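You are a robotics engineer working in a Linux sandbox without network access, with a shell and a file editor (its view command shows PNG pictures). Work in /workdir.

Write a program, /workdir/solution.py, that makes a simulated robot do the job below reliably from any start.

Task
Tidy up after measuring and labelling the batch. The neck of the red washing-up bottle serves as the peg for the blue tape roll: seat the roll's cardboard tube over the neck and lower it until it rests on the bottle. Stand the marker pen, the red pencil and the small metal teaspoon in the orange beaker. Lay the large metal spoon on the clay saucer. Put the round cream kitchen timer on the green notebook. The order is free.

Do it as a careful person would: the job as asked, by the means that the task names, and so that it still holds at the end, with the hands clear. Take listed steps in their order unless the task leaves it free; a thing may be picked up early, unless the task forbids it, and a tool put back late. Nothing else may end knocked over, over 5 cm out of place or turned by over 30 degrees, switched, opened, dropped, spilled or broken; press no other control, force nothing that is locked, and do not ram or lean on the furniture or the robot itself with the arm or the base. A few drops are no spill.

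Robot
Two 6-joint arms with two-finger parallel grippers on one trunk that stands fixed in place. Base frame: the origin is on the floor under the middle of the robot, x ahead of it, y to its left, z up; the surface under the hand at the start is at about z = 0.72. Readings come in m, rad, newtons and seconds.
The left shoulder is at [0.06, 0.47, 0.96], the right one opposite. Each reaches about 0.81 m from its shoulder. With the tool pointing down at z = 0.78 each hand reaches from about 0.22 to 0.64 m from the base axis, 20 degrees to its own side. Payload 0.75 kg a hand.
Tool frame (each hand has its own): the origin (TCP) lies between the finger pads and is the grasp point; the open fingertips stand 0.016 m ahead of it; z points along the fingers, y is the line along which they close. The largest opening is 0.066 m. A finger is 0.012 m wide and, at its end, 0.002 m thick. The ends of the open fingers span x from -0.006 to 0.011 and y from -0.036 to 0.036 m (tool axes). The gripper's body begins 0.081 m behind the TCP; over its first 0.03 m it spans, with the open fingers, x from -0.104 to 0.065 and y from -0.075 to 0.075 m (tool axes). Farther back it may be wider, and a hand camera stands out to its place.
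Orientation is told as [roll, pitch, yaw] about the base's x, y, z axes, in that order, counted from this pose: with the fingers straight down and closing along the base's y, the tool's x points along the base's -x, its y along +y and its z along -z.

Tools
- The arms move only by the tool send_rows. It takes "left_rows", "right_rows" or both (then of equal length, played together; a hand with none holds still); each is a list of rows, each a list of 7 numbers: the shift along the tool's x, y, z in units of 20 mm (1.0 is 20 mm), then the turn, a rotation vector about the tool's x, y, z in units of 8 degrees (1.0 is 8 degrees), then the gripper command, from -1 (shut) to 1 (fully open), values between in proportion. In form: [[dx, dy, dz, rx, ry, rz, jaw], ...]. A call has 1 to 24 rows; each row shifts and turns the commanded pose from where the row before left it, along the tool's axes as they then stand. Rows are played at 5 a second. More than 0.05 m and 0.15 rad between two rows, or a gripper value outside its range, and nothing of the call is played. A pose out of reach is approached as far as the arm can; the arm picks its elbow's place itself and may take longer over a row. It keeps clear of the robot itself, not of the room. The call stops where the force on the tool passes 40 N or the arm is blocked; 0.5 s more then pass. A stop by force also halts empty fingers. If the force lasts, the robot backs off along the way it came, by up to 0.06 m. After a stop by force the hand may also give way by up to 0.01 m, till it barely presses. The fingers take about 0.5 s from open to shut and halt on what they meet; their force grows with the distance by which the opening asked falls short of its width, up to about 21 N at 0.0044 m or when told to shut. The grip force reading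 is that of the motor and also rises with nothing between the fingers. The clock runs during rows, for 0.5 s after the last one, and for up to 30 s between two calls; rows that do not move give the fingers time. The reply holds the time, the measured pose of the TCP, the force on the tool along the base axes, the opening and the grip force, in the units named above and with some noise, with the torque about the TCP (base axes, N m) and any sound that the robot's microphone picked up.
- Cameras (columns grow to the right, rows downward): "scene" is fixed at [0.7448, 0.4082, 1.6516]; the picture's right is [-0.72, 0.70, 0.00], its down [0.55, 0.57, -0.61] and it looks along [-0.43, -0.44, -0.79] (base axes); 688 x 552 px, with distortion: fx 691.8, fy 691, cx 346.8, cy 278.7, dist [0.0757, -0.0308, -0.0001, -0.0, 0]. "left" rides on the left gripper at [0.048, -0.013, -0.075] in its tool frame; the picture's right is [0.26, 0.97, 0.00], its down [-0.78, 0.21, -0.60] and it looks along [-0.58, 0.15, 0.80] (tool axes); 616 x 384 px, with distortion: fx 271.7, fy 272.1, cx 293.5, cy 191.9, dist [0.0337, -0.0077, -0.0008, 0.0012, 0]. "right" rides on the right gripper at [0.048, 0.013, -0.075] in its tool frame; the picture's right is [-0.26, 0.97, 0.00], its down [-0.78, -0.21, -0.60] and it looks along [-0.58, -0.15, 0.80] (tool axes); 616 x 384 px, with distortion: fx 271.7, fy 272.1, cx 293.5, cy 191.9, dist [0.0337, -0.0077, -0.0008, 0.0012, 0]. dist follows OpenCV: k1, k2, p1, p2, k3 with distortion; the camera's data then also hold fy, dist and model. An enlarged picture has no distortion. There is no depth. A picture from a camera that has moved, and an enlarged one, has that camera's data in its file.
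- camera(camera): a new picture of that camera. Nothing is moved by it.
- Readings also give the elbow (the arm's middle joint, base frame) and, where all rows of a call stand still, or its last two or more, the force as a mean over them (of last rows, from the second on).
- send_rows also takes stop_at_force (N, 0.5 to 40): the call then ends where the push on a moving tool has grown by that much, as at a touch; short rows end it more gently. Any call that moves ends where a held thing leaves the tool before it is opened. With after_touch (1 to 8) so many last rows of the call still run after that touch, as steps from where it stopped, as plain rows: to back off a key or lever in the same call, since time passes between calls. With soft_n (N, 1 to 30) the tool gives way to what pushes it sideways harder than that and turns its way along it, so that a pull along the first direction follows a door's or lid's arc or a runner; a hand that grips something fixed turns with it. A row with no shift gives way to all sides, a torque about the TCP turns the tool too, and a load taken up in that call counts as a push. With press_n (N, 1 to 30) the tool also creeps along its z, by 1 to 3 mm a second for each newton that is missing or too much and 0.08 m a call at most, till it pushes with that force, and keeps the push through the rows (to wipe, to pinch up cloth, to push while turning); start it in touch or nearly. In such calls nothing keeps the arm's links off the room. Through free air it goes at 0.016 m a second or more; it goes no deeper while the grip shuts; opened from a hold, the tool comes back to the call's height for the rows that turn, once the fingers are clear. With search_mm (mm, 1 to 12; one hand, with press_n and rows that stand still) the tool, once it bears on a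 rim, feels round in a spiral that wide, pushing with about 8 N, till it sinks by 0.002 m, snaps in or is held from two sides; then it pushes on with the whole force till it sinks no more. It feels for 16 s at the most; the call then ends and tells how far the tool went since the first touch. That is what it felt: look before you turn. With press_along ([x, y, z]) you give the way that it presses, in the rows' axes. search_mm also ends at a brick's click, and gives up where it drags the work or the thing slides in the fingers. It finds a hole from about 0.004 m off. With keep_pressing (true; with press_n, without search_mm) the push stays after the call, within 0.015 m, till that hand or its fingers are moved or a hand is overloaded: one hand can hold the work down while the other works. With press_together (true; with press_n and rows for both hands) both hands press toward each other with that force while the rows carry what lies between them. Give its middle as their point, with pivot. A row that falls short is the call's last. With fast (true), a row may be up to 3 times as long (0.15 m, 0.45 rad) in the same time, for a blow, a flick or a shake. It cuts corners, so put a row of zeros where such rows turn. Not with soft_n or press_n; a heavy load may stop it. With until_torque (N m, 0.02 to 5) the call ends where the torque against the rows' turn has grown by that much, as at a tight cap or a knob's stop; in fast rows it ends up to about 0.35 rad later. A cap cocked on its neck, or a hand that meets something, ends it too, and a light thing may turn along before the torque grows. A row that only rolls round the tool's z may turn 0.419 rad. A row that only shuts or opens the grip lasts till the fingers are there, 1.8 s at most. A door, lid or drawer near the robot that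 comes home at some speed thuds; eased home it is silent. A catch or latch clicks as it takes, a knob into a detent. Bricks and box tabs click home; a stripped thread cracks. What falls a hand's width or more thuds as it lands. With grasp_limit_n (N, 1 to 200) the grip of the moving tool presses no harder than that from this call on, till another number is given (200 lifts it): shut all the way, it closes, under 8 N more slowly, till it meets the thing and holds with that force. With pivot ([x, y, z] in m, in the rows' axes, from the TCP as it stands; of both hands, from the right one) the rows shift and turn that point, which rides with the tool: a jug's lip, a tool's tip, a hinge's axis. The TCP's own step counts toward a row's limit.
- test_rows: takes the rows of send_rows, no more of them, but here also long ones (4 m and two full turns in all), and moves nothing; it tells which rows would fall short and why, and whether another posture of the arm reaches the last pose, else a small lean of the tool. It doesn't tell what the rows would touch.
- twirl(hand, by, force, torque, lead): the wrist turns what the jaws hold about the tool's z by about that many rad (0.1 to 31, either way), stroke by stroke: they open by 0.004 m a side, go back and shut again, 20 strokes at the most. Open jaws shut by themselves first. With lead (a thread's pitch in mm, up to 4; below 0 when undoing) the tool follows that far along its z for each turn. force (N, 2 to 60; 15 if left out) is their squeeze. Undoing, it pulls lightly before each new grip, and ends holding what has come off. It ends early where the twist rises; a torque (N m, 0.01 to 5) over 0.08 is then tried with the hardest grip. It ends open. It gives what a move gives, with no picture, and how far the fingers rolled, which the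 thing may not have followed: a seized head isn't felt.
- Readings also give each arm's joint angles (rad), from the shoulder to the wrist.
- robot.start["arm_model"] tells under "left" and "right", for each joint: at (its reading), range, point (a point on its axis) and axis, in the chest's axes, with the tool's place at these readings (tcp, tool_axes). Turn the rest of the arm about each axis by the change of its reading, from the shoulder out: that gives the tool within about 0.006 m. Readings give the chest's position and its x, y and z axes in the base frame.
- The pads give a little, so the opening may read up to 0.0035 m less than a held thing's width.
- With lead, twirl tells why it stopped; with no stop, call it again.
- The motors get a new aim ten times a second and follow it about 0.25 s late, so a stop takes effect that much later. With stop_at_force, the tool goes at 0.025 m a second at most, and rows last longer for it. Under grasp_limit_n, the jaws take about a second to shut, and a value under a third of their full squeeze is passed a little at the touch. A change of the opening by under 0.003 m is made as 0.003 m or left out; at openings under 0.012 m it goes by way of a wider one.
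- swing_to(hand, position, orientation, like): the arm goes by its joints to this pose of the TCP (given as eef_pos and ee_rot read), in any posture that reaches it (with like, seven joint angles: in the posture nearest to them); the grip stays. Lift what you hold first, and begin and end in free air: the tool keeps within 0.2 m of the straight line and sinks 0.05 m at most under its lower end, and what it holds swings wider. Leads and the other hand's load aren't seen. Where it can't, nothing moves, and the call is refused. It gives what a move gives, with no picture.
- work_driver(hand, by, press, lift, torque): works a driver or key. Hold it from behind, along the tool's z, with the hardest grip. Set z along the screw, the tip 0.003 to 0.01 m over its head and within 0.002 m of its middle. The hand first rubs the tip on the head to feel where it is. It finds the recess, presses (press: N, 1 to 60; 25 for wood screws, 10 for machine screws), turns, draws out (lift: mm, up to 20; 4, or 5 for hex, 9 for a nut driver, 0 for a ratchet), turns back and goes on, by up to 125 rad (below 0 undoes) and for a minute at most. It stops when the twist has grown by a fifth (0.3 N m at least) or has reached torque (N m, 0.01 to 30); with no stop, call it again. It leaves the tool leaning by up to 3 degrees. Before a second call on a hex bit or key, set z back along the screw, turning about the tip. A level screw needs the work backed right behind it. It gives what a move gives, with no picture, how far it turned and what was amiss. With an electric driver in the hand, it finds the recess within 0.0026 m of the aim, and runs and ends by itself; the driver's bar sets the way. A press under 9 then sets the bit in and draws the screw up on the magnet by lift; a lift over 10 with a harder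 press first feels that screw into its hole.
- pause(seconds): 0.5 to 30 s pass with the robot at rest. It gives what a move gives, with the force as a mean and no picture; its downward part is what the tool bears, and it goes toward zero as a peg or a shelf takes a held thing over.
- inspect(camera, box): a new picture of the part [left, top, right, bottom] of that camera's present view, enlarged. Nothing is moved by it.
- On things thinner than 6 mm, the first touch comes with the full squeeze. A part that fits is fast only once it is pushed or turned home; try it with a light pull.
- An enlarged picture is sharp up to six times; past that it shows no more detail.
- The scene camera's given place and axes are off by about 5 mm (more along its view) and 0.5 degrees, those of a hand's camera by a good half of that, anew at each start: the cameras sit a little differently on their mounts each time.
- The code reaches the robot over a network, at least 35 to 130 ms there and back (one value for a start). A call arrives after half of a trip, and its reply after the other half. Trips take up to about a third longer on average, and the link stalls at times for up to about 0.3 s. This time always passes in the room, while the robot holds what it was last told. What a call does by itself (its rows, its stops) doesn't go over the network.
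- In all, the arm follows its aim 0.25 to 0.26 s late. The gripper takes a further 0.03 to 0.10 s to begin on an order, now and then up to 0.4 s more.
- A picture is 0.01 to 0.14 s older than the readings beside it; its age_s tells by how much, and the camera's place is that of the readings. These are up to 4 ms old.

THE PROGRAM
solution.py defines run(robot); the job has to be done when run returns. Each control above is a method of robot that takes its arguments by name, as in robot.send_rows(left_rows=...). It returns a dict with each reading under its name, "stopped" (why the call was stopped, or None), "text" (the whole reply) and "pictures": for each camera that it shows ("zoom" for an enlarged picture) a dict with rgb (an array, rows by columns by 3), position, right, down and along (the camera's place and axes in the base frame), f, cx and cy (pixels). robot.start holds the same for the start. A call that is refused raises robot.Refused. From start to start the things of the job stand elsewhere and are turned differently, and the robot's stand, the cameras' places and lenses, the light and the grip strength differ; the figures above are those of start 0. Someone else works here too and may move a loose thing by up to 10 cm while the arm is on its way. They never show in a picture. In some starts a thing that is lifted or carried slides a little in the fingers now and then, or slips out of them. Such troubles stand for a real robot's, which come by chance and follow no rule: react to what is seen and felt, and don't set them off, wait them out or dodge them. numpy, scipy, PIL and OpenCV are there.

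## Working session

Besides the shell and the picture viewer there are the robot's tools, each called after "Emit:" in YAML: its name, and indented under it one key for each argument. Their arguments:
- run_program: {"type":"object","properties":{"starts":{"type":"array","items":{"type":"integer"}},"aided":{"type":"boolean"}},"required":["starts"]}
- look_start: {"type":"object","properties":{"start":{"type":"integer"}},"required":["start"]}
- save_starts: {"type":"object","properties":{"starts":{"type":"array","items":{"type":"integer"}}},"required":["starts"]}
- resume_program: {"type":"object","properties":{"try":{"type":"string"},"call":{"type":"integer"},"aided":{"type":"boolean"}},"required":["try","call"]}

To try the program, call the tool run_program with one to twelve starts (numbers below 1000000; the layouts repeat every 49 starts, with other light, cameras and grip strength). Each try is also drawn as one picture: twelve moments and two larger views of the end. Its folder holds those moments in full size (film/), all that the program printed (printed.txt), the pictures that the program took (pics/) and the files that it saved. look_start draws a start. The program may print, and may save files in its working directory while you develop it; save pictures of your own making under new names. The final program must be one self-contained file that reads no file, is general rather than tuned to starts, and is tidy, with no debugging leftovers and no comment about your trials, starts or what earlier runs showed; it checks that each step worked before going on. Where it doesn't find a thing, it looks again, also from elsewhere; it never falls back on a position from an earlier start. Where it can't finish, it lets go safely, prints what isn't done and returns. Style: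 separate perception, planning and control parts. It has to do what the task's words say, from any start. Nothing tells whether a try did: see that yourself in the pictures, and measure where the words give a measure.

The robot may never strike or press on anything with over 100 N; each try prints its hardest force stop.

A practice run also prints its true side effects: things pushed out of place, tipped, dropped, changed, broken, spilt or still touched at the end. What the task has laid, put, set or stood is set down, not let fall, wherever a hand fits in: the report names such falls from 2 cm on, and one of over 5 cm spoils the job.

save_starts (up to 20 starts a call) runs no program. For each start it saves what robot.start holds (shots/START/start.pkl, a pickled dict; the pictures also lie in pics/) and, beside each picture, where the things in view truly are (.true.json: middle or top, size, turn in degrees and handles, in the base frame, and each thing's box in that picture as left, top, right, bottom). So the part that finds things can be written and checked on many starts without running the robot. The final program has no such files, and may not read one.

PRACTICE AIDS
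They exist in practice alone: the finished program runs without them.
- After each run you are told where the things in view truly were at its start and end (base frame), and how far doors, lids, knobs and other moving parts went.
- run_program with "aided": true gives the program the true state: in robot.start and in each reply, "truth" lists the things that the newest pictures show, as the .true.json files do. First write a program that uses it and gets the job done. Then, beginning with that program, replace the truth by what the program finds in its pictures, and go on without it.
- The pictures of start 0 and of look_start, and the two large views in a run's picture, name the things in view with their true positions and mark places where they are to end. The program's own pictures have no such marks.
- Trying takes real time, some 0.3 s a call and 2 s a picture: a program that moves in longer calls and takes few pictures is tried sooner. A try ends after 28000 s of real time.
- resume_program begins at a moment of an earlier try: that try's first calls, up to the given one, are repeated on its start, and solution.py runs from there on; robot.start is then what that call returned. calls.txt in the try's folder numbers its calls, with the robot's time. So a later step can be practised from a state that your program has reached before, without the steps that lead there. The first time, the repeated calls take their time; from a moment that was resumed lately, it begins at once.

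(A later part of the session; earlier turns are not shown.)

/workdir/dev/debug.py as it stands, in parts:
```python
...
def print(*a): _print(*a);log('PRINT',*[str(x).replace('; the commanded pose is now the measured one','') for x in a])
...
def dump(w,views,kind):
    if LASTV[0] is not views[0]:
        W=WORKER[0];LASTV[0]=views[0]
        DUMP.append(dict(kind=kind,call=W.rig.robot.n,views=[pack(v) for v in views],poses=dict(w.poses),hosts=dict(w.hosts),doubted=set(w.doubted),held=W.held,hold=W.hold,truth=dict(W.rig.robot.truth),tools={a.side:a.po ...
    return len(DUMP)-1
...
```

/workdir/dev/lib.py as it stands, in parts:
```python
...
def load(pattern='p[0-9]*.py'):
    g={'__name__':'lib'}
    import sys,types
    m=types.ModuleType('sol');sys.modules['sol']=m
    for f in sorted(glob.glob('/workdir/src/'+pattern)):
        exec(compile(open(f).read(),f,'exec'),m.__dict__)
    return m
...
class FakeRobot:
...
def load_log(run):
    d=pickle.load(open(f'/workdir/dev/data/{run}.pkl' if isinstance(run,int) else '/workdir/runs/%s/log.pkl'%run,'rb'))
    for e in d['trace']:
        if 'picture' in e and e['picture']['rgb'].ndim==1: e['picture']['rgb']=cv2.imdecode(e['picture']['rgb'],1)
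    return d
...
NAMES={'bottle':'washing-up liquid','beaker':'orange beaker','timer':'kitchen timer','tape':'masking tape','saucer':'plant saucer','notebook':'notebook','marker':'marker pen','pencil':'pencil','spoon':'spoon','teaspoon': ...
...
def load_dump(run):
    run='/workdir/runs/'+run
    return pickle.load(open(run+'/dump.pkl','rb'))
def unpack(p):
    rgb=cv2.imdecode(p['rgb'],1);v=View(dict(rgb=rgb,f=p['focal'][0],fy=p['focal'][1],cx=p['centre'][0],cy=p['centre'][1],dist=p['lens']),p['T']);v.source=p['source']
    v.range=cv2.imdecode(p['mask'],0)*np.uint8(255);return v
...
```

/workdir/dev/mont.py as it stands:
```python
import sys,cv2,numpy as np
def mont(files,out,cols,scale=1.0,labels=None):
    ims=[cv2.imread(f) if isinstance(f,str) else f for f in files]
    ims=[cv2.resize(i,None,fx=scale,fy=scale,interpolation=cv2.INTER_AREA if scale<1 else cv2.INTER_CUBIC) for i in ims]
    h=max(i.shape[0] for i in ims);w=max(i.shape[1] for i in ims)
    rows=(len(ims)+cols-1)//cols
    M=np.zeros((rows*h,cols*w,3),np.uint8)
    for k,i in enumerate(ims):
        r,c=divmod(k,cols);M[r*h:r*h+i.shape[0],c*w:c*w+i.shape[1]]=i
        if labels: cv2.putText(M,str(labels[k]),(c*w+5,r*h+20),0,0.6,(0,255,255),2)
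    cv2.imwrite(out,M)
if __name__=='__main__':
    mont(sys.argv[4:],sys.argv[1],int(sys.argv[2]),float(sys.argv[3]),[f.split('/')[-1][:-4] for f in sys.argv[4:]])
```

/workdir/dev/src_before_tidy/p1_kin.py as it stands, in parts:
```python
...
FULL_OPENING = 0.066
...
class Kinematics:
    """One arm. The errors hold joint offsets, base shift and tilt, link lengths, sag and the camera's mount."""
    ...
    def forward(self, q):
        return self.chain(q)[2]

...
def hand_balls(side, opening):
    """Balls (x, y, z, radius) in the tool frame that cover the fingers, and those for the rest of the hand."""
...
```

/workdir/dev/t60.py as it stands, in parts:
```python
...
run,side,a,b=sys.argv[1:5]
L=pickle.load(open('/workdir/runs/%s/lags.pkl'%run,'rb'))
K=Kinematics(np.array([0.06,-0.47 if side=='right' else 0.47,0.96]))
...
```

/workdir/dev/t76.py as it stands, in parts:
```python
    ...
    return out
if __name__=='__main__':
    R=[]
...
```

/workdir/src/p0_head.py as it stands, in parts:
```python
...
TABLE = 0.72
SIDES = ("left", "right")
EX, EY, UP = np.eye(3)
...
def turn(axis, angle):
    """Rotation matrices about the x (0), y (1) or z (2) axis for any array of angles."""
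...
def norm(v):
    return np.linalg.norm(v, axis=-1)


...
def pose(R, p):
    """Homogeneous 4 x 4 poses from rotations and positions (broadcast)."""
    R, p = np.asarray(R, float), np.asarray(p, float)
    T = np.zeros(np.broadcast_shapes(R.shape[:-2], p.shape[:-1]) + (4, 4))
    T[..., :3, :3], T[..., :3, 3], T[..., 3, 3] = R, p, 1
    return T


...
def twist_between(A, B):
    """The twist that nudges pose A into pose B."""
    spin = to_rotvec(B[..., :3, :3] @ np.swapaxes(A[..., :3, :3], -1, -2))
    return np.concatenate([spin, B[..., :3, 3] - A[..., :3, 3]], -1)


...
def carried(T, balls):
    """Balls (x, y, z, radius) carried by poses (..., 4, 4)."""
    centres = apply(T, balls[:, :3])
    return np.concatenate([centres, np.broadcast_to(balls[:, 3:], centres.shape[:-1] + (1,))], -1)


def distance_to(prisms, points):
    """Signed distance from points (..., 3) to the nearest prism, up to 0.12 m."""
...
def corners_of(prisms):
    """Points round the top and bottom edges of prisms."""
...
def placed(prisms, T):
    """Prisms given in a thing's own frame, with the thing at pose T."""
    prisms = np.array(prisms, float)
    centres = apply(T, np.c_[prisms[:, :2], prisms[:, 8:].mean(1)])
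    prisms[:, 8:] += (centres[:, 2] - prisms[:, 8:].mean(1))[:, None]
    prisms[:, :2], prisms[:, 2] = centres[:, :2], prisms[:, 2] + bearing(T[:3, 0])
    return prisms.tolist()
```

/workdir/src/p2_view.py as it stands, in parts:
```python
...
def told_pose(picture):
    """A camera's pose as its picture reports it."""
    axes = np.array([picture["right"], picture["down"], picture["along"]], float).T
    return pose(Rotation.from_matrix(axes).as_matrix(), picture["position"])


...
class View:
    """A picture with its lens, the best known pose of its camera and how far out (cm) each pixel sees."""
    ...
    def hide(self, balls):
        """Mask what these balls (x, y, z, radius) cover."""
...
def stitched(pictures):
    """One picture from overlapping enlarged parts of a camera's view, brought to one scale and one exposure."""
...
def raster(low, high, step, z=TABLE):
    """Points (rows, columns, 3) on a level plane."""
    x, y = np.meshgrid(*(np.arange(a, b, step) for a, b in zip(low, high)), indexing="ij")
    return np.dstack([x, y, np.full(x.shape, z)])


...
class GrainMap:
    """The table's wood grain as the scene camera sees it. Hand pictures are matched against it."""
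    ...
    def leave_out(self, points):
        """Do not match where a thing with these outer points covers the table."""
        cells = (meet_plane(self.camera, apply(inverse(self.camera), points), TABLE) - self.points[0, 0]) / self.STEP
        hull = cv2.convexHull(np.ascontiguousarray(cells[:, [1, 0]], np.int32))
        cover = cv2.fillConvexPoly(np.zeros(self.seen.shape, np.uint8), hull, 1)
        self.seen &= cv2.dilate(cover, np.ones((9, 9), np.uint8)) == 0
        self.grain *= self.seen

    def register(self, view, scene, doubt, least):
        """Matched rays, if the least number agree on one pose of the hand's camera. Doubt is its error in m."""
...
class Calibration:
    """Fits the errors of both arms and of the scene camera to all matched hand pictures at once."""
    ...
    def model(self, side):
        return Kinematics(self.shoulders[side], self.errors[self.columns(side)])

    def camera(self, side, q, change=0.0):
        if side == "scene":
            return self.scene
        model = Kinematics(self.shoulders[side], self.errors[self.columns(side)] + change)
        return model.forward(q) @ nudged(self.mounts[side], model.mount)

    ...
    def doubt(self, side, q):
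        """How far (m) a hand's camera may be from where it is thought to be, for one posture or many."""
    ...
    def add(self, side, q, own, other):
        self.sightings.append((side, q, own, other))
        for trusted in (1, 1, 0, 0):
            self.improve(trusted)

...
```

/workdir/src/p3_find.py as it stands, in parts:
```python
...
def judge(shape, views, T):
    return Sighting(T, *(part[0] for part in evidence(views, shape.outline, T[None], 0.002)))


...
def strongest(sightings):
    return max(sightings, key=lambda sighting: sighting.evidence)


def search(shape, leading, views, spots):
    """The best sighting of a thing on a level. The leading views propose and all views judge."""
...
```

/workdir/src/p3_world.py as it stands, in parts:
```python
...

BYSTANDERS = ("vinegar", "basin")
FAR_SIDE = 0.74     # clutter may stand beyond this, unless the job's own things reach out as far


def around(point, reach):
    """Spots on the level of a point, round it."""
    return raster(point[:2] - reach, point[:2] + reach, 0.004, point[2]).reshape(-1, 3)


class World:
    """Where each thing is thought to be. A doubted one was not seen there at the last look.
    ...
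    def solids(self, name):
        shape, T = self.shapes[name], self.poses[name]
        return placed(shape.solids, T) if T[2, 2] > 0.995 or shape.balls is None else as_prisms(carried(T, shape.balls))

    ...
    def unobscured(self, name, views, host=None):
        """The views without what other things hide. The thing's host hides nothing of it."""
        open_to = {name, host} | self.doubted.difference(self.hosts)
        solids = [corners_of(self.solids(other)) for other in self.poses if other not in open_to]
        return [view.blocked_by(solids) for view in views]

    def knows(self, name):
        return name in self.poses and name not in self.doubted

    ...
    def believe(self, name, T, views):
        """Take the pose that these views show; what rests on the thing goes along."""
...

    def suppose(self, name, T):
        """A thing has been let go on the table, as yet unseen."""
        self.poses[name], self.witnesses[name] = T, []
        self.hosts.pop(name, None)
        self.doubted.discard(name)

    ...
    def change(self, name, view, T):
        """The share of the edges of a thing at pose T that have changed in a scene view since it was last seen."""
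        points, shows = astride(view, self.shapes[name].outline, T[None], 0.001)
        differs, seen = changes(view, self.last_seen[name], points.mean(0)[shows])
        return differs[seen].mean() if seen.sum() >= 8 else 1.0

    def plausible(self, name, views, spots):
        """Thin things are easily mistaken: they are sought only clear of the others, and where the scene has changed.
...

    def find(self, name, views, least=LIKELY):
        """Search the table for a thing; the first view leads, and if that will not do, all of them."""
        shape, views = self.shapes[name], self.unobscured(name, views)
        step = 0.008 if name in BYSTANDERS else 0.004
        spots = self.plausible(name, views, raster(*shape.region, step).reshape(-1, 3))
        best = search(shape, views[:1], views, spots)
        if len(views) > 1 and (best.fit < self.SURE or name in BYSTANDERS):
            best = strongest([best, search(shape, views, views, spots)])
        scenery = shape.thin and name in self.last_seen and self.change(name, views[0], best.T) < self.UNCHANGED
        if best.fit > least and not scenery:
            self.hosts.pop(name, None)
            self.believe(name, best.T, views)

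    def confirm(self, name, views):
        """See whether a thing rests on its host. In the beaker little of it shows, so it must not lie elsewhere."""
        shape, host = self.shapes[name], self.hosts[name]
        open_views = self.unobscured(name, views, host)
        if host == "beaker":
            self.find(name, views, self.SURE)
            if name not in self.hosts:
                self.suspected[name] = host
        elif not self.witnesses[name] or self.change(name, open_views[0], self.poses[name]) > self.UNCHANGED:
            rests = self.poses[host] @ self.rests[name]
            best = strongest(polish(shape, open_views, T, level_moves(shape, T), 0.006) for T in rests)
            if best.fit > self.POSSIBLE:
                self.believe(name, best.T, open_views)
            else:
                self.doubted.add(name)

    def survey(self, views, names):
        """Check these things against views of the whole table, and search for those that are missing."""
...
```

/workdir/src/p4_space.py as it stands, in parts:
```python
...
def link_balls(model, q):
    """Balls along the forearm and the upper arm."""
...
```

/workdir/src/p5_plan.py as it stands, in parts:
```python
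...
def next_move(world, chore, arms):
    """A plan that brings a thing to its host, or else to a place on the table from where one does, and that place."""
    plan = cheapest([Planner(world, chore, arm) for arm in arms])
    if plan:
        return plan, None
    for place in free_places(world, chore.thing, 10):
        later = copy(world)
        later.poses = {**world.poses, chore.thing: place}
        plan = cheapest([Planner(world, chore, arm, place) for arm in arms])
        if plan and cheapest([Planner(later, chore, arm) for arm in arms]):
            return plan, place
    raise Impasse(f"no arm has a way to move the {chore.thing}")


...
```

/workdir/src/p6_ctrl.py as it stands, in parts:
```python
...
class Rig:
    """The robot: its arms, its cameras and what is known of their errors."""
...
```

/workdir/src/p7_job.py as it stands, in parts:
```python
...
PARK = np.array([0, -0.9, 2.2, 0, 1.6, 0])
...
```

```bash
cd /workdir && sed -n '1,175p' src/p2_view.py
```

```text
# ======================================================================================
# Perception: cameras
# ======================================================================================

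def told_pose(picture):
    """A camera's pose as its picture reports it."""
    axes = np.array([picture["right"], picture["down"], picture["along"]], float).T
    return pose(Rotation.from_matrix(axes).as_matrix(), picture["position"])


def meet_plane(T, rays, z):
    """Where rays, given in the frame of a camera with pose T, meet a level plane."""
    d = rays @ T[:3, :3].T
    return T[:3, 3] + d * ((z - T[2, 3]) / np.minimum(d[..., 2], -1e-3))[..., None]


class View:
    """A picture with its lens, the best known pose of its camera and how far out (cm) each pixel sees."""

    TONES = np.int16(1000 * np.log(np.arange(256) + 12))
    any_colour = False      # whether an edge counts whatever colours meet at it

    def __init__(self, picture, T):
        self.rgb, self.T = picture["rgb"], T
        self.focal = np.array([picture["f"], picture.get("fy", picture["f"])])
        self.centre = np.array([picture["cx"], picture["cy"]])
        self.lens = np.array(picture.get("dist", np.zeros(5)), float)
        self.size = np.array(self.rgb.shape[1::-1])
        self.tones = cv2.GaussianBlur(self.TONES[self.rgb], (0, 0), 0.7)
        self.range = ((self.rgb[..., 0] > 0) | ("dist" in picture)) * np.uint8(255)

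    @property
    def eye(self):
        return self.T[:3, 3]

    def project(self, points):
        """Pixels of points in the base frame; what is behind or far beside the camera lands outside."""
        x, y, z = np.float32(self.T[:3, :3].T) @ (np.float32(points).reshape(-1, 3) - np.float32(self.eye)).T
        ahead = z > 0.3 * np.sqrt(x * x + y * y)
        z[~ahead] = 1
        x, y = x / z, y / z
        if self.lens.any():
            k1, k2, p1, p2 = self.lens[:4].tolist()
            r2 = np.minimum(x * x + y * y, 3)
            gain = 1 + r2 * (k1 + k2 * r2) + 2 * p1 * y + 2 * p2 * x
            x, y = x * gain + p2 * r2, y * gain + p1 * r2
        pixels = np.stack([v * float(f) + float(c) for v, f, c in zip((x, y), self.focal, self.centre)], -1)
        pixels[~ahead] = -1e3
        return pixels.reshape(points.shape[:-1] + (2,))

    def rays(self, pixels):
        """Unit directions in the base frame through pixels (n, 2)."""
        flat = cv2.undistortPoints(((pixels - self.centre) / self.focal)[:, None], np.eye(3), self.lens)[:, 0]
        return unit(np.c_[flat, np.ones(len(flat))]) @ self.T[:3, :3].T

    def hide(self, balls):
        """Mask what these balls (x, y, z, radius) cover."""
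        offset = balls[:, :3] - self.eye
        apart = norm(offset) > balls[:, 3] + 0.01
        spread = np.arcsin(balls[apart, 3] / norm(offset[apart])) + 4 / self.focal[0]
        columns, rows = np.meshgrid(*(np.arange(2, n, 4) for n in self.size))
        rays = np.float32(self.rays(np.c_[columns.ravel(), rows.ravel()]))
        free = np.ones(len(rays), np.uint8)
        for direction, limit in zip(np.float32(unit(offset[apart])), np.float32(np.cos(spread))):
            free &= rays @ direction < limit
        self.range *= cv2.resize(free.reshape(rows.shape), tuple(self.size), interpolation=cv2.INTER_NEAREST)

    def cover(self, points):
        """The pixels within the outline of a convex solid, given by its outer points."""
        pixels, cover = self.project(points), np.zeros(self.range.shape, np.uint8)
        if (pixels[:, 0] > -999).all():
            cv2.fillConvexPoly(cover, cv2.convexHull(np.int32(pixels)), 1)
        return cover

    def blocked_by(self, solids):
        """This view without what lies in or behind some solids."""
        view = copy(self)
        view.range = self.range.copy()
        for points in solids:
            cover = self.cover(points)
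            left, top, width, height = cv2.boundingRect(cover)
            part = np.s_[top:top + height, left:left + width]
            nearest = np.uint8(100 * norm(points[:, :2] - self.eye[:2]).min())
            np.minimum(view.range[part], nearest, out=view.range[part], where=cover[part] > 0)
        return view

    def colour_blind(self):
        view = copy(self)
        view.any_colour = True
        return view

    def since(self, earlier):
        """This scene view less an earlier one, so that only what has changed has edges."""
        view, scale, size = self.colour_blind(), self.focal / earlier.focal, tuple(self.size)
        warp = np.c_[np.diag(scale), self.centre - earlier.centre * scale]
        view.tones = self.tones - cv2.warpAffine(earlier.tones, warp, size)
        view.range = self.range * (cv2.warpAffine(earlier.range, warp, size, flags=cv2.INTER_NEAREST) > 0)
        return view

    def sample(self, image, points):
        """An image of this view read at points (..., 3), and whether each point can be seen."""
        shape = points.shape[:-1]
        pixels = self.project(points).reshape(-1, 2)
        padded = np.pad(pixels, ((0, -len(pixels) % 1024), (0, 0))).reshape(-1, 1024, 2)
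        values = cv2.remap(image, padded, None, cv2.INTER_LINEAR, borderMode=cv2.BORDER_REPLICATE)
        limit = cv2.remap(self.range, padded, None, cv2.INTER_NEAREST).ravel()[:len(pixels)].reshape(shape)
        values = values.reshape((-1,) + image.shape[2:])[:len(pixels)]
        out = np.hypot(points[..., 0] - float(self.eye[0]), points[..., 1] - float(self.eye[1]))
        return values.reshape(shape + image.shape[2:]), 100 * out < limit

    def tones_at(self, points):
        """The logarithms of red, green and blue at points, and whether each point can be seen."""
        tones, seen = self.sample(self.tones, points)
        return tones * np.float32(0.001), seen

    def sees(self, points):
        return self.sample(self.range, points)[1]


def stitched(pictures):
    """One picture from overlapping enlarged parts of a camera's view, brought to one scale and one exposure."""
    focal = pictures[0]["f"]
    scales = [focal / p["f"] for p in pictures]
    centres = [np.multiply([p["cx"], p["cy"]], s) for p, s in zip(pictures, scales)]
    centre = np.max(centres, axis=0)
    size = np.max([centre - c + np.multiply(p["rgb"].shape[1::-1], s) for p, c, s in zip(pictures, centres, scales)], 0)
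    canvas = np.zeros((int(size[1]), int(size[0]), 3), np.float32)
    for picture, own_centre, scale in zip(pictures, centres, scales):
        warp = np.c_[np.eye(2) * scale, centre - own_centre]
        part = cv2.warpAffine(np.maximum(picture["rgb"], 1), warp, canvas.shape[1::-1],
                              np.zeros(canvas.shape, np.uint8), cv2.INTER_LINEAR, cv2.BORDER_TRANSPARENT)
        covered = part[..., 0] > 0
        shared = covered & (canvas[..., 0] > 0)
        gain = canvas[shared].mean(0) / part[shared].mean(0) if shared.sum() > 500 else 1.0
        canvas[covered] = part[covered] * gain
    canvas *= 255 / max(np.percentile(canvas[::8, ::8], 99.9), 255)
    rgb = np.uint8(np.ceil(np.minimum(canvas, 255, out=canvas), out=canvas))
    return dict(pictures[0], rgb=rgb, cx=centre[0], cy=centre[1])


def raster(low, high, step, z=TABLE):
    """Points (rows, columns, 3) on a level plane."""
    x, y = np.meshgrid(*(np.arange(a, b, step) for a, b in zip(low, high)), indexing="ij")
    return np.dstack([x, y, np.full(x.shape, z)])


def blur(image, seen, sigma):
    """Gaussian mean over the pixels that are seen."""
    mask = seen.astype(np.float32)
    share = np.maximum(cv2.GaussianBlur(mask, (0, 0), sigma), 1e-3)
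    if image.ndim == 3:
        mask, share = mask[..., None], share[..., None]
    return cv2.GaussianBlur(image.astype(np.float32) * mask, (0, 0), sigma) / share


def changes(view, earlier, points):
    """At which points a scene view differs from an earlier one by more than a soft shadow, and which both show."""
    feet = meet_plane(view.T, apply(inverse(view.T), points), TABLE)[:, :2]
    low = feet.min(0) - 0.012
    plane = raster(low, feet.max(0) + 0.012, 0.001)
    now, then = (cv2.GaussianBlur(tones, (0, 0), 1) - cv2.GaussianBlur(tones, (0, 0), 3)
                 for tones in (each.tones_at(plane)[0] for each in (view, earlier)))
    apart, together = (cv2.GaussianBlur(power.sum(2), (0, 0), 2) for power in ((now - then) ** 2, now ** 2 + then ** 2))
    cells = tuple(np.int32((feet - low) / 0.001).T)
    return (apart > 0.45 * together + 0.002)[cells], view.sees(points) & earlier.sees(points)


def likeness(view, earlier, points):
    """How well (-1 to 1) a hand's view agrees with an earlier one, where that showed a solid with these corners."""
    inside = earlier.cover(points) * earlier.range > 0
    levels = [np.float32(each.tones).sum(2) for each in (view, earlier)]
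    now, then = ((cv2.GaussianBlur(level, (0, 0), 4) - cv2.GaussianBlur(level, (0, 0), 12))[inside] for level in levels)
    return unit(now) @ unit(then) if inside.any() else 1.0
```

```bash
cd /workdir && for d in runs/0[3-9]*; do echo -n "$(basename $d):$(ls $d/pics 2>/dev/null | wc -l) "; done | fold -w 200 | tail -14; echo; ls runs/063_start48/pics | head -60 | tr '\n' ' '; echo; cat runs/063_start48/pics/$(ls runs/063_start48/pics | grep left.json | head -1); echo; head -24 runs/063_start48/calls.txt | cut -c1-110; df -h /workdir | tail -1
```

```text
030_start57:0 031_start57:0 032_start57:0 033_start57:18 034_start57:2 035_start20:310 035_start21:262 035_start22:262 035_start23:368 035_start57:338 036_start22:8 037_start22:8 038_start22:8 039_sta
rt2:112 039_start22:108 039_start3:98 039_start5:108 039_start57:138 039_start62:108 040_start2:136 040_start5:132 041_start2:148 041_start3:178 041_start5:152 041_start57:132 041_start62:148 042_star
t2:468 042_start22:278 042_start3:292 042_start5:274 042_start57:362 043_start2:336 043_start50:312 043_start56:262 043_start57:292 043_start58:314 043_start59:358 044_start101:372 044_start102:278 04
4_start103:298 044_start104:312 044_start106:316 044_start109:312 044_start110:282 044_start98:362 045_start111:286 045_start112:312 045_start113:414 045_start114:330 045_start115:316 045_start116:388
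 045_start117:368 045_start118:396 046_start100:294 046_start105:534 046_start107:278 046_start108:304 046_start119:316 046_start120:330 046_start121:356 046_start99:430 047_start119:8 048_start99:8 0
49_start102:386 049_start120:316 049_start147:242 049_start148:314 049_start149:486 049_start150:434 049_start57:272 049_start99:302 050_start151:336 050_start152:316 050_start153:266 050_start154:358
 050_start155:340 050_start156:334 050_start157:322 050_start158:320 051_start159:462 051_start160:336 051_start161:334 051_start162:338 051_start163:342 051_start164:346 051_start165:286 051_start166
:346 052_start167:282 052_start168:382 052_start169:256 052_start170:266 052_start196:256 052_start198:404 052_start208:488 052_start215:428 053_start24:396 053_start25:250 053_start26:344 053_start27
:374 053_start28:298 053_start29:292 054_start30:334 054_start31:278 054_start32:288 054_start33:206 054_start34:438 054_start35:392 056_start32:278 056_start33:276 056_start76:266 056_start77:318 056
_start82:462 056_start83:508 057_start73:432 057_start74:406 057_start75:640 057_start78:404 058_start74:476 058_start79:504 058_start80:394 059_start171:266 059_start172:380 059_start173:320 059_star
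t175:400 059_start178:238 059_start179:314 059_start181:470 059_start182:312 060_start110:386 060_start172:354 060_start199:298 060_start216:314 060_start218:282 060_start229:376 061_start36:316 061_s
tart37:344 061_start38:312 061_start39:380 061_start40:266 061_start41:270 061_start42:316 062_start43:266 062_start44:234 062_start45:274 062_start46:322 062_start47:402 062_start48:540 063_start48:9
40 
000_left.json 000_left.png 000_right.json 000_right.png 000_scene.json 000_scene.png 004_zoom.json 004_zoom.png 005_zoom.json 005_zoom.png 006_zoom.json 006_zoom.png 007_zoom.json 007_zoom.png 008_zoom.json 008_zoom.png 009_zoom.json 009_zoom.png 010_zoom.json 010_zoom.png 011_zoom.json 011_zoom.png 014_left.json 014_left.png 023_left.json 023_left.png 029_left.json 029_left.png 032_left.json 032_left.png 035_left.json 035_left.png 037_left.json 037_left.png 040_left.json 040_left.png 042_left.json 042_left.png 051_right.json 051_right.png 055_right.json 055_right.png 059_right.json 059_right.png 062_right.json 062_right.png 064_right.json 064_right.png 068_right.json 068_right.png 071_right.json 071_right.png 073_right.json 073_right.png 076_zoom.json 076_zoom.png 078_zoom.json 078_zoom.png 079_zoom.json 079_zoom.png 
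{"position": [0.2131, 0.1131, 1.1629], "right": [-0.2543, 0.9671, 0.0091], "down": [0.7803, 0.1996, 0.5927], "along": [0.5713, 0.1578, -0.8054], "f": 271.7, "cx": 293.5, "cy": 191.9, "fy": 272.1, "dist": [0.0337, -0.0077, -0.0008, 0.0012, 0], "model": "radial", "age_s": 0.043}
1 4.8 s send_rows
2 9.8 s send_rows
3 10.0 s inspect
4 10.1 s inspect
5 10.2 s inspect
6 10.3 s inspect
7 10.5 s inspect
8 10.6 s inspect
9 10.7 s inspect
10 10.9 s inspect
11 18.8 s send_rows
12 19.0 s camera
13 22.1 s send_rows
14 24.2 s send_rows
15 27.6 s send_rows
16 29.4 s send_rows
17 32.1 s send_rows
18 33.5 s send_rows
19 33.8 s camera
20 36.9 s send_rows
21 40.7 s send_rows
22 42.5 s send_rows
23 42.6 s camera
24 48.8 s send_rows
/dev/vda        252G   19G   64G  23% /
```

```bash
cd /workdir && sed -n '176,360p' src/p2_view.py; grep -n -A22 "^def lookouts" src/p4_space.py; grep -n -A22 "def solve" src/p1_kin.py | head -60
```

```text
# ======================================================================================
# Perception: where the hands truly are
# ======================================================================================

class GrainMap:
    """The table's wood grain as the scene camera sees it. Hand pictures are matched against it."""

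    HALF, STEP = 16, 0.001

    def __init__(self, view):
        self.camera = view.T.copy()
        self.points = raster((0.14, -0.7), (0.84, 0.5), self.STEP)
        colour, seen = view.sample(view.rgb, self.points)
        self.seen = seen & (self.points[..., 0] > 0.19) & self.woody(colour)
        self.grain = self.texture(colour, self.seen)
        self.rays = apply(inverse(self.camera), self.points)

    @staticmethod
    def woody(colour):
        colour = colour.astype(np.float32)
        wood = (colour.max(2) > 45) & (colour[..., 0] >= colour[..., 1] - 8) & (colour[..., 0] > colour[..., 2] + 3)
        return cv2.erode(wood.astype(np.uint8), np.ones((3, 3), np.uint8)) > 0

    @staticmethod
    def texture(colour, seen):
        level = np.log(colour[..., 1].astype(np.float32) + colour[..., 2] + 20)
        detail = blur(level, seen, 1.0) - blur(level, seen, 3.5)
        return (detail / np.sqrt(blur(detail ** 2, seen, 6) + 1e-5) * seen).astype(np.float32)

    def match(self, view, scene, reach):
        """Rays of the hand's camera and of the scene camera to patches of grain that both show."""
        points = meet_plane(scene, self.rays, TABLE)
        colour, seen = view.sample(view.rgb, points)
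        height = view.eye[2] - TABLE
        seen &= self.woody(colour) & (norm(points[..., :2] - view.eye[:2]) < max(2.0 * height, 0.25))
        grain, half, span = self.texture(colour, seen), self.HALF, self.HALF + reach
        usable = cv2.blur((seen & self.seen).astype(np.float32), (2 * half, 2 * half)) > 0.72
        spots = np.argwhere(usable[span:-span:8, span:-span:8]) * 8 + span
        own, other = [], []
        for i, j in spots[::len(spots) // 500 + 1]:
            fit = cv2.matchTemplate(self.grain[i - span:i + span + 1, j - span:j + span + 1],
                                    grain[i - half:i + half + 1, j - half:j + half + 1], cv2.TM_CCOEFF_NORMED)
            a, b = np.unravel_index(fit.argmax(), fit.shape)
            if fit[a, b] > 0.45 and 0 < min(a, b) and max(a, b) < 2 * reach:
                peak = [a - reach + summit(fit[a - 1:a + 2, b]), b - reach + summit(fit[a, b - 1:b + 2]), 0]
                own.append(points[i, j])
                other.append(self.points[i, j] + np.multiply(peak, self.STEP))
        own, other = np.reshape(own, (-1, 3)), np.reshape(other, (-1, 3))
        return apply(inverse(view.T), own), apply(inverse(self.camera), other)

    def leave_out(self, points):
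        """Do not match where a thing with these outer points covers the table."""
        cells = (meet_plane(self.camera, apply(inverse(self.camera), points), TABLE) - self.points[0, 0]) / self.STEP
        hull = cv2.convexHull(np.ascontiguousarray(cells[:, [1, 0]], np.int32))
        cover = cv2.fillConvexPoly(np.zeros(self.seen.shape, np.uint8), hull, 1)
        self.seen &= cv2.dilate(cover, np.ones((9, 9), np.uint8)) == 0
        self.grain *= self.seen

    def register(self, view, scene, doubt, least):
        """Matched rays, if the least number agree on one pose of the hand's camera. Doubt is its error in m."""
        view, start, twist, doubt = copy(view), view.T, np.zeros(6), max(doubt, 0.004)
        spread = np.r_[[doubt * 2.5] * 3, [doubt * 0.6] * 3]
        chance = np.random.default_rng(0)
        for reach in [r for r in (40, 24) if doubt > r / 4000] + [12, 5, 4]:
            own, other = self.match(view, scene, reach)
            if len(own) < 12:
                return None
            goal = meet_plane(scene, other, TABLE)

            def misses(x):
                return (meet_plane(nudged(start, x), own, TABLE) - goal)[:, :2] / 0.0005

            if reach > 10:
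                miss = misses(twist)
                slope = np.stack([misses(twist + d) - miss for d in np.diag(spread) * 0.01], -1) * 100
                picks = chance.integers(len(own), size=(300, 3))
                A = slope[picks].reshape(-1, 6, 6)
                At = np.swapaxes(A, 1, 2)
                steps = -np.linalg.solve(At @ A + np.eye(6), At @ miss[picks].reshape(-1, 6, 1))[..., 0]
                agree = (norm(miss + np.einsum("nij,kj->kni", slope, steps)) < 5).sum(1)
                twist = twist + steps[agree.argmax()] * spread
            twist = least_squares(lambda x: np.r_[misses(x).ravel(), x / spread], twist,
                                  x_scale=spread, loss="cauchy", f_scale=2).x
            view.T = nudged(start, twist)
        good = np.flatnonzero(norm(misses(twist)) < 2)
        if len(good) < max(least, 0.35 * len(own)):
            return None
        good = good[::max(5, len(good) // 60)]
        return own[good], other[good]


def summit(three):
    """Offset of the top of the parabola through three samples."""
    bend = three[0] + three[2] - 2 * three[1]
    return (three[0] - three[2]) / (2 * bend) if bend < -1e-9 else 0.0


class Calibration:
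    """Fits the errors of both arms and of the scene camera to all matched hand pictures at once."""

    SCENE_SPREAD = np.r_[[0.006] * 3, [0.005] * 3]
    ARM_SPREAD = np.r_[0.018, 0.008, 0.008, 0.05, 0.03, 0.045, [0.0035] * 3, [0.005] * 2, [0.0015] * 2,
                       [0.004] * 4, [0.004] * 3, [0.0035] * 3]
    LOOSE = np.r_[[0.0015] * 3, [0.0004] * 3]
    MATCH_NOISE = 0.0007

    def __init__(self, scene, shoulders, mounts):
        self.told_scene, self.shoulders, self.mounts = scene, shoulders, mounts
        self.spread = np.r_[self.SCENE_SPREAD, self.ARM_SPREAD, self.ARM_SPREAD]
        self.errors = np.zeros(len(self.spread))
        self.covariance = np.diag(self.spread ** 2)
        self.sightings = []

    def columns(self, side):
        return 6 + SIDES.index(side) * Kinematics.ERROR_COUNT + np.arange(Kinematics.ERROR_COUNT)

    @property
    def scene(self):
        return nudged(self.told_scene, self.errors[:6])

    def model(self, side):
        return Kinematics(self.shoulders[side], self.errors[self.columns(side)])

    def camera(self, side, q, change=0.0):
        if side == "scene":
            return self.scene
        model = Kinematics(self.shoulders[side], self.errors[self.columns(side)] + change)
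        return model.forward(q) @ nudged(self.mounts[side], model.mount)

    def camera_slope(self, side, q):
        """How the pose of a hand's camera moves (n, 6) with each error of its arm, for postures (n, 6)."""
        T = self.camera(side, q)
        moved = [self.camera(side, q, d) for d in 1e-5 * np.eye(Kinematics.ERROR_COUNT)]
        return np.stack([twist_between(T, M) for M in moved], -1) / 1e-5

    def doubt(self, side, q):
        """How far (m) a hand's camera may be from where it is thought to be, for one posture or many."""
        slope = np.zeros(q.shape[:-1] + (6, len(self.errors)))
        slope[..., self.columns(side)] = self.camera_slope(side, q)
        reach = self.camera(side, q)[..., :3, 3] - self.scene[:3, 3]
        slope[..., 2, 2] = slope[..., 3, 3] = slope[..., 4, 4] = -1
        slope[..., 3, 2], slope[..., 4, 2] = reach[..., 1], -reach[..., 0]
        variance = np.einsum("...ij,jk,...ik->...i", slope, self.covariance, slope)
        return np.sqrt(variance @ np.r_[[0.25 ** 2] * 3, [1.0] * 3])

    def add(self, side, q, own, other):
        self.sightings.append((side, q, own, other))
        for trusted in (1, 1, 0, 0):
            self.improve(trusted)

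    def improve(self, trusted=0):
        """One Gauss-Newton step. Each picture may be slightly off on its own, and stray ones count less."""
        normal, gradient = np.diag(self.spread ** -2.0), self.errors / self.spread ** 2
        for side in SIDES:
            mine = [s for s in self.sightings if s[0] == side]
            if not mine:
                continue
            q = np.array([s[1] for s in mine])
            cameras, slopes = self.camera(side, q), self.camera_slope(side, q)
            for n, (T, slope, (_, _, own, other)) in enumerate(zip(cameras, slopes, mine)):
                here, by_hand = self.footprint(T, own)
                there, by_scene = self.footprint(self.scene, other)
                J = np.zeros((len(here), len(self.errors)))
                J[:, :6], J[:, self.columns(side)] = -by_scene, by_hand @ slope
                loose = by_hand * self.LOOSE
                weight = np.linalg.inv(self.MATCH_NOISE ** 2 * np.eye(len(here)) + loose @ loose.T)
                if n < len(mine) - trusted:
                    weight /= max(1.0, norm(loose.T @ weight @ (here - there)) / 4) ** 2
                normal += J.T @ weight @ J
                gradient += J.T @ weight @ (here - there)
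        self.covariance = np.linalg.inv(normal)
        self.errors = self.errors - self.covariance @ gradient

    @staticmethod
    def footprint(T, rays):
        """Where rays meet the table (flat x, y pairs), and how that moves with the camera's pose."""
        at = [meet_plane(nudged(T, d), rays, TABLE)[:, :2].ravel() for d in np.vstack([np.zeros(6), 1e-6 * np.eye(6)])]
        return at[0], (np.array(at[1:]) - at[0]).T / 1e-6
120:def lookouts(space, lens, targets, seed, count=4000):
121-    """Postures well clear of everything, and how sharply (0 to 1) the hand's camera sees the targets from each."""
122-    chance = np.random.default_rng(seed)
123-    outward = 1 if space.side == "left" else -1
124-    spots = chance.uniform([0.25, -0.15, 0.82], [0.56, 0.42, 1.02], (count, 3)) * [1, outward, 1]
125-    heading = bearing(spots - space.model.shoulder) + chance.normal(0, 0.9, count)
126-    axes = tool_axes(heading, chance.uniform(0, 1.4, count), chance.uniform(-np.pi, np.pi, count))
127-    q = space.model.solve(pose(axes, spots)).reshape(-1, 6)
128-    q = q[(space.model.margin(q) > 0.08) & (np.abs(q[:, 2] - 1.7) < 0.75) & (np.abs(q[:, 3]) < 2.0)]
129-    q = q[space.clearance(q) > 0.055]
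130-    tool = space.model.forward(q)
131-    eye = (tool @ lens.T)[:, None, :3, 3]
132-    near = norm(targets[:, :2] - eye[..., :2]) < 1.8 * (eye[..., 2] - TABLE)
133-    return q, (lens.sees(apply(inverse(tool), targets)) & near) / (1 + (norm(targets - eye) / 0.25) ** 2)
54:    def solve(self, T):
55-        """Both wrist postures (..., 2, 6) that reach the poses; out of reach gives an overstretched elbow."""
56-        T = inverse(self.base) @ T
57-        w = T[..., :3, 3] - T[..., :3, 2] * self.TOOL
58-        out, a, b = np.hypot(w[..., 0], w[..., 1]), norm(self.upper), self.fore
59-        stretch = (norm(w) ** 2 - a * a - b * b) / (2 * a * b)
60-        bend = np.arccos(np.clip(stretch, -1, 1)) - np.clip(stretch - 1, 0, 2)
61-        crank = np.arctan2(self.upper[0], self.upper[2])
62-        q0 = np.arctan2(w[..., 1], w[..., 0])
63-        q1 = np.arctan2(out, w[..., 2]) - np.arctan2(b * np.sin(bend), a + b * np.cos(bend)) - crank
64-        q2 = bend + crank
65-        M = np.swapaxes(turn(2, q0) @ turn(1, q1 + q2), -1, -2) @ T[..., :3, :3]
66-        q3, q5 = np.arctan2(M[..., 1, 2], M[..., 0, 2]), np.arctan2(M[..., 2, 1], -M[..., 2, 0])
67-        q4 = np.arccos(np.clip(M[..., 2, 2], -1, 1))
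68-        q = np.stack([np.stack([q0, q1, q2, q3, q4, q5], -1),
69-                      np.stack([q0, q1, q2, q3 + np.pi, -q4, q5 + np.pi], -1)], -2)
70-        return wrap(q - self.give * self.loads(q) - self.offsets)
71-
72:    def solve_near(self, T, near):
73-        """The posture next to a given one that reaches the pose, counted on from it without jumps."""
74-        step = wrap(self.solve(T) - np.asarray(near)[..., None, :])
75-        best = np.abs(step).sum(-1).argmin(-1)
76-        return near + np.take_along_axis(step, best[..., None, None], -2)[..., 0, :]
77-
78-    def margin(self, q):
79-        """How far the joints are from their limits (rad); below zero is out of reach."""
80-        return np.minimum(q - self.LOW, self.HIGH - q).min(-1)
81-
82-    def jacobian(self, q):
83-        T = self.forward(np.vstack([q, q + 1e-4 * np.eye(6)]))
84-        return np.array([twist_between(T[0], B) for B in T[1:]]).T / 1e-4
85-
86-
87-def hand_balls(side, opening):
88-    """Balls (x, y, z, radius) in the tool frame that cover the fingers, and those for the rest of the hand."""
89-    fingers = []
90-    for back, sign in product((0.002, 0.009, 0.018, 0.029, 0.042, 0.056, 0.07), (-1, 1)):
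91-        radius = min(0.001 + 0.17 * back, 0.011)
92-        half_width = 0.0053 + 0.31 * back - radius
93-        y = sign * (opening / 2 + 0.085 * back + radius)
94-        fingers += [(0.002 + k * half_width, y, TIP - back, radius) for k in (-1, 0, 1)]
```

```bash
mkdir -p /workdir/dev/first && cd /workdir/dev && cat > replay.py <<'E'
"""Rebuilds the views of the first survey (table view + calibrating tours) from a dev run's pictures."""
from lib import *
import glob,os,json,sys,re
from multiprocessing import Pool
def pic(path):
    p=json.load(open(path));p['rgb']=np.ascontiguousarray(cv2.imread(path[:-4]+'png')[...,::-1]);return p
def pack(v):
    return dict(rgb=cv2.imencode('.jpg',v.rgb,[cv2.IMWRITE_JPEG_QUALITY,98,cv2.IMWRITE_JPEG_SAMPLING_FACTOR,cv2.IMWRITE_JPEG_SAMPLING_FACTOR_444])[1],T=v.T.copy(),focal=v.focal,centre=v.centre,lens=v.lens,source=('hand' if v.lens.any() else 'scene',None),mask=cv2.imencode('.png',(v.range>0).astype(np.uint8))[1])
MOUNT=None
def mounts():
    s=pickle.load(open('/workdir/shots/0/start.pkl','rb'));return Rig(FakeRobot(s)).calibration
CAL=mounts()
def balls(side,model,q): return np.vstack([carried(model.forward(q),np.vstack(hand_balls(side,FULL_OPENING))),link_balls(model,q)])
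def one(run):
    out=f'first/{run}.pkl'
    if os.path.exists(out): return
    try:
        R='/workdir/runs/'+run;D=load_dump(run);L=pickle.load(open(R+'/lags.pkl','rb'))
        files=sorted(glob.glob(R+'/pics/*.json'));files=[f for f in files if not os.path.basename(f).startswith('000')]
        kinds=[f[:-5].split('_')[-1] for f in files];a=next(i for i,k in enumerate(kinds) if k!='zoom');b=kinds.index('zoom',a)
        cal=Calibration(told_pose(pic(R+'/pics/000_scene.json')),CAL.shoulders,CAL.mounts);cams=[]
        def view(p,side,q=None):
            v=View(p,cal.camera(side,q));cams.append((v.T,side,q))
            for s in SIDES: v.hide(balls(s,cal.model(s),q if s==side else PARK))
            return v
        before=view(stitched([pic(f) for f in files[:a]]),'scene')
        w=World();w.survey([before],w.things);grain=GrainMap(before)
        for n in w.poses: grain.leave_out(corners_of(w.solids(n)))
        views=[before]
        for f,side in zip(files[a:b],kinds[a:b]):
            p=pic(f);Q=np.array([l['q'] for l in L if l['side']==side]);nom=Kinematics(CAL.shoulders[side])
            d=twist_between(nom.forward(Q)@CAL.mounts[side],told_pose(p));k=norm(d).argmin();assert norm(d)[k]<0.01,norm(d)[k]
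            q=Q[k];v=view(p,side,q);doubt=cal.doubt(side,q)
            rays=grain.register(v,cal.scene,doubt,55) or grain.register(v,cal.scene,0.01+1.5*doubt,90)
            if rays:
                cal.add(side,q,*rays)
                for T,s,qq in cams: T[:]=cal.camera(s,qq)
            views.append(v)
        pickle.dump(dict(views=[pack(v) for v in views],truth=D[1]['truth'],truth0=D[0]['truth'],first={k:T for k,T in w.poses.items()}),open(out,'wb'))
        print(run,len(views),flush=True)
    except Exception as e: print(run,'failed',repr(e)[:80],flush=True)
if __name__=='__main__':
    runs={}
    for p in sorted(glob.glob('/workdir/runs/0[4-9]*/lags.pkl')):
        r=os.path.basename(os.path.dirname(p))
        if len(os.listdir(os.path.dirname(p)+'/pics'))>200 and int(r[:3])>=43: runs[r[4:]]=r
    with Pool(2) as p: p.map(one,sorted(runs.values())[::-1],1)
E
OMP_NUM_THREADS=1 nohup python replay.py > replay.out 2>&1 &
sleep 240; cat replay.out
```

```text
060_start229 17
063_start48 17
060_start218 17
060_start216 17
060_start199 17
060_start172 17
060_start110 17
059_start182 17
059_start181 17
059_start179 17
059_start178 17
059_start175 17
059_start171 17
059_start173 17
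058_start80 17
058_start79 17
058_start74 17
057_start78 17
057_start75 17
057_start73 17
056_start83 17
056_start82 17
056_start76 17
056_start77 17
```

```bash
cd /workdir/dev && cat > t92.py <<'E'
from lib import *
import glob,os,sys,time
from multiprocessing import Pool
K=('spoon','teaspoon')
def one(path):
    run=os.path.basename(path)[:-4];cache=f'first/{run}.m'
    if os.path.exists(cache): return pickle.load(open(cache,'rb'))
    d=pickle.load(open(path,'rb'));views=[unpack(p) for p in d['views']]
    w=World();w.survey(views,[k for k in w.shapes if k not in K]);others=dict(w.poses)
    open_=w.unobscured('spoon',views);E=np.zeros((2,2));H=E.copy()
    for j,place in enumerate(K):
        t=d['truth0'].get(NAMES[place]) or d['truth'][NAMES[place]];T=pose(turn(2,np.radians(t['yaw'])),[*t['centre'][:2],TABLE])
        spots=around(T[:3,3],0.12);spots=spots[distance_to(placed(w.shapes[place].solids,T),spots+UP*0.008)<0.012]
        for i,k in enumerate(K): b=search(w.shapes[k],open_[:1],open_,spots);E[i,j],H[i,j]=b.evidence,b.shown
    r=(run,E,H,others);pickle.dump(r,open(cache,'wb'));return r
if __name__=='__main__':
    with Pool(int(sys.argv[1])) as p: R=p.map(one,sorted(glob.glob('first/%s.pkl'%sys.argv[2])),1)
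    F=np.array([E/np.maximum(H,0.35)+0.3 for _,E,H,_ in R]);E=np.array([r[1] for r in R])
    M=np.c_[E[:,0,0]-E[:,0,1],E[:,0,0]+E[:,1,1]-E[:,0,1]-E[:,1,0],F[:,0,0]-F[:,0,1],F[:,0,0]-F[:,1,0],F[:,1,1]-F[:,0,1]]
    print(len(R),'cols: ev spoon-first, ev together, fit spoon-first, fit gap at spoon, fit gap at teaspoon')
    for q in (0,3,10,50): print('p%d'%q,np.percentile(M,q,0))
    for r,m,f in zip(R,M,F):
        if m[0]<0.15 or m[1]<0.3 or m[4]<0.08: print(r[0],'ev',np.round(r[1].ravel(),2),'shown',np.round(r[2][0],1),'fit',np.round(f.ravel(),2),np.round(m[:2],2))
E
OMP_NUM_THREADS=1 timeout 500 python t92.py 1 '06*'; wc -l replay.out
```

```text
7 cols: ev spoon-first, ev together, fit spoon-first, fit gap at spoon, fit gap at teaspoon
p0 [0.047 1.353 0.137 0.061 0.217]
p3 [0.143 1.36  0.155 0.066 0.226]
p10 [0.366 1.376 0.195 0.076 0.249]
p50 [0.834 1.714 0.31  0.154 0.284]
063_start48 ev [0.9  0.85 0.64 1.98] shown [2.4 3.7] fit [0.67 0.53 0.58 0.82] [0.05 1.39]
32 replay.out
```

```bash
cd /workdir && python - <<'E'
p='src/p3_world.py';s=open(p).read()
old=s[s.index("    def find(self, name, views, least=LIKELY):"):s.index("    def confirm(self, name, views):")]
new='''    def sighting(self, name, views):
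        """The best sighting on the whole table; the first view leads, and if that will not do, all of them."""
        shape, views = self.shapes[name], self.unobscured(name, views)
        step = 0.008 if name in BYSTANDERS else 0.004
        spots = self.plausible(name, views, raster(*shape.region, step).reshape(-1, 3))
        best = search(shape, views[:1], views, spots)
        if len(views) > 1 and (best.fit < self.SURE or name in BYSTANDERS):
            return strongest([best, search(shape, views, views, spots)])
        return best

    def told_apart(self, name, twin, views):
        """Of two missing things that look alike, the first to be sought may take the other's place.
        So they are sought in both orders, and the pair of sightings that explains more decides."""
        mine, theirs = self.sighting(name, views), self.sighting(twin, views)
        left_to_them = self.imagining(name, mine.T).sighting(twin, views)
        left_to_me = self.imagining(twin, theirs.T).sighting(name, views)
        gain = left_to_me.evidence + theirs.evidence - mine.evidence - left_to_them.evidence
        return left_to_me if gain > 0.1 else mine

    def find(self, name, views, least=LIKELY):
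        """Search the table for a thing."""
        alone = name not in TWINS or self.knows(TWINS[name])
        best = self.sighting(name, views) if alone else self.told_apart(name, TWINS[name], views)
        views = self.unobscured(name, views)
        sought_anew = self.shapes[name].thin and name in self.last_seen
        scenery = sought_anew and self.change(name, views[0], best.T) < self.UNCHANGED
        if best.fit > least and not scenery:
            self.hosts.pop(name, None)
            self.believe(name, best.T, views)

'''
s=s.replace(old,new)
s=s.replace('''BYSTANDERS = ("vinegar", "basin")
''','''BYSTANDERS = ("vinegar", "basin")
TWINS = {"spoon": "teaspoon", "teaspoon": "spoon"}
''')
s=s.replace('''    def suppose(self, name, T):
''','''    def imagining(self, name, T):
        """This world as it would be with a thing at pose T."""
        world = copy(self)
        world.poses, world.doubted = {**self.poses, name: T}, self.doubted - {name}
        return world

    def suppose(self, name, T):
''')
open(p,'w').write(s)
p='src/p5_plan.py';s=open(p).read()
s=s.replace('''        later = copy(world)
        later.poses = {**world.poses, chore.thing: place}
''','''        later = world.imagining(chore.thing, place)
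''')
open(p,'w').write(s)
E
cd dev && cat > t93.py <<'E'
"""First survey on rebuilt view sets: errors, and the best phantom of each thin thing."""
from lib import *
import glob,os,sys,time
from multiprocessing import Pool
THIN=('marker','pencil','spoon','teaspoon')
def one(path):
    run=os.path.basename(path)[:-4];d=pickle.load(open(path,'rb'));views=[unpack(p) for p in d['views']]
    w=World();t0=time.time();w.survey(views,w.shapes);dt=time.time()-t0
    tr={k:d['truth0'].get(v) or d['truth'].get(v) for k,v in NAMES.items()}
    off={k:w.poses[k][:2,3]-tr[k]['centre'][:2] for k in NAMES if k in w.poses and tr[k]}
    g=np.median(list(off.values()),0);err={k:norm(off[k]-g)*1000 if k in off else 999 for k in NAMES};ph={}
    for i,k in enumerate(THIN):
        if k not in w.poses: continue
        u=World();u.poses={n:T for n,T in w.poses.items() if n not in THIN[i:]};s=w.shapes[k];open_=u.unobscured(k,views)
        spots=u.plausible(k,open_,raster(*s.region,0.004).reshape(-1,3));spots=spots[distance_to(w.solids(k),spots+UP*0.008)>0.03]
        a=judge(s,open_,w.poses[k]);b=search(s,open_[:1],open_,spots);b=judge(s,open_,b.T)
        ph[k]=(a.evidence,a.shown,a.fit,b.evidence,b.shown,b.fit)
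    print(run,'%.0fs'%dt,{k:round(e,1) for k,e in err.items() if e>4},flush=True)
    return run,err,ph
if __name__=='__main__':
    with Pool(int(sys.argv[1])) as p: R=p.map(one,sorted(glob.glob('first/%s.pkl'%sys.argv[2]))[::-1],1)
    pickle.dump(R,open('t93.pkl','wb'))
E
OMP_NUM_THREADS=1 timeout 570 python t93.py 1 '063*'; wc -l replay.out; grep failed replay.out; pgrep -f replay.py | wc -l
```

```text
063_start48 43s {'notebook': np.float64(6.5)}
40 replay.out
052_start196 failed AssertionError(np.float64(0.010314849638183897))
3
```

```bash
cd /workdir && grep -c "did not get" runs/04[4-9]_*/printed.txt runs/05*/printed.txt runs/06*/printed.txt | grep -v ":0"; cat runs/05[0-9]_*/printed.txt runs/06[0-2]*/printed.txt | sed -E 's/(left|right) //g; s/row [0-9]+//; s/; the comm.*//' | sort | uniq -c | sort -rn | head -30; sleep 500; wc -l dev/replay.out
```

```text
runs/046_start105/printed.txt:2
runs/046_start99/printed.txt:1
runs/062_start48/printed.txt:4
runs/063_start48/printed.txt:15
     29 the arm was stopped: stopped in  (hand): the held thing the tool
     13 the teaspoon is not where it was
     11 the timer is not where it was
      6 the spoon is not where it was
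      5 the arm has no way to move the teaspoon
      4 the hand did not get the spoon
      3 the timer slid in the fingers and was stood back
      3 the teaspoon is not to be seen
      3 the pencil is not where it was
      3 the marker is not where it was
      3 no arm has a way to move the teaspoon
      3 no arm has a way to move the tape
      2 the teaspoon met something on its way down
      2 not done: the teaspoon is not known to be on or in the beaker
      2 no arm has a way to move the spoon
      1 the teaspoon has slipped out of the grip
      1 the marker met something on its way down
      1 the bottle has been moved, perhaps into the way
      1 the arm was stopped: stopped in  (hand): the force on the tool passed its limit at 40 N (the readings are from after the stop)
      1 the arm has no way to move the tape
      1 the arm has no way to move the marker
      1 not done: the tape is not known to be on or in the bottle
      1 not done: the spoon is not known to be on or in the saucer
83 dev/replay.out
```

```bash
cd /workdir && grep -l "not done" runs/05[0-9]_*/printed.txt runs/06[0-2]*/printed.txt; grep -l "no way to move" runs/05[0-9]_*/printed.txt runs/06[0-2]*/printed.txt; pgrep -f replay.py | wc -l; grep failed dev/replay.out; cd dev; while pgrep -f replay.py >/dev/null; do sleep 5; done; ls first/*.pkl | wc -l; OMP_NUM_THREADS=1 nohup python t93.py 2 '*' > t93.out 2>&1 &
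```

```text
runs/054_start33/printed.txt
runs/057_start75/printed.txt
runs/062_start48/printed.txt
runs/056_start83/printed.txt
runs/057_start74/printed.txt
runs/057_start75/printed.txt
runs/058_start74/printed.txt
runs/058_start80/printed.txt
runs/062_start48/printed.txt
0
052_start196 failed AssertionError(np.float64(0.010314849638183897))
82
```

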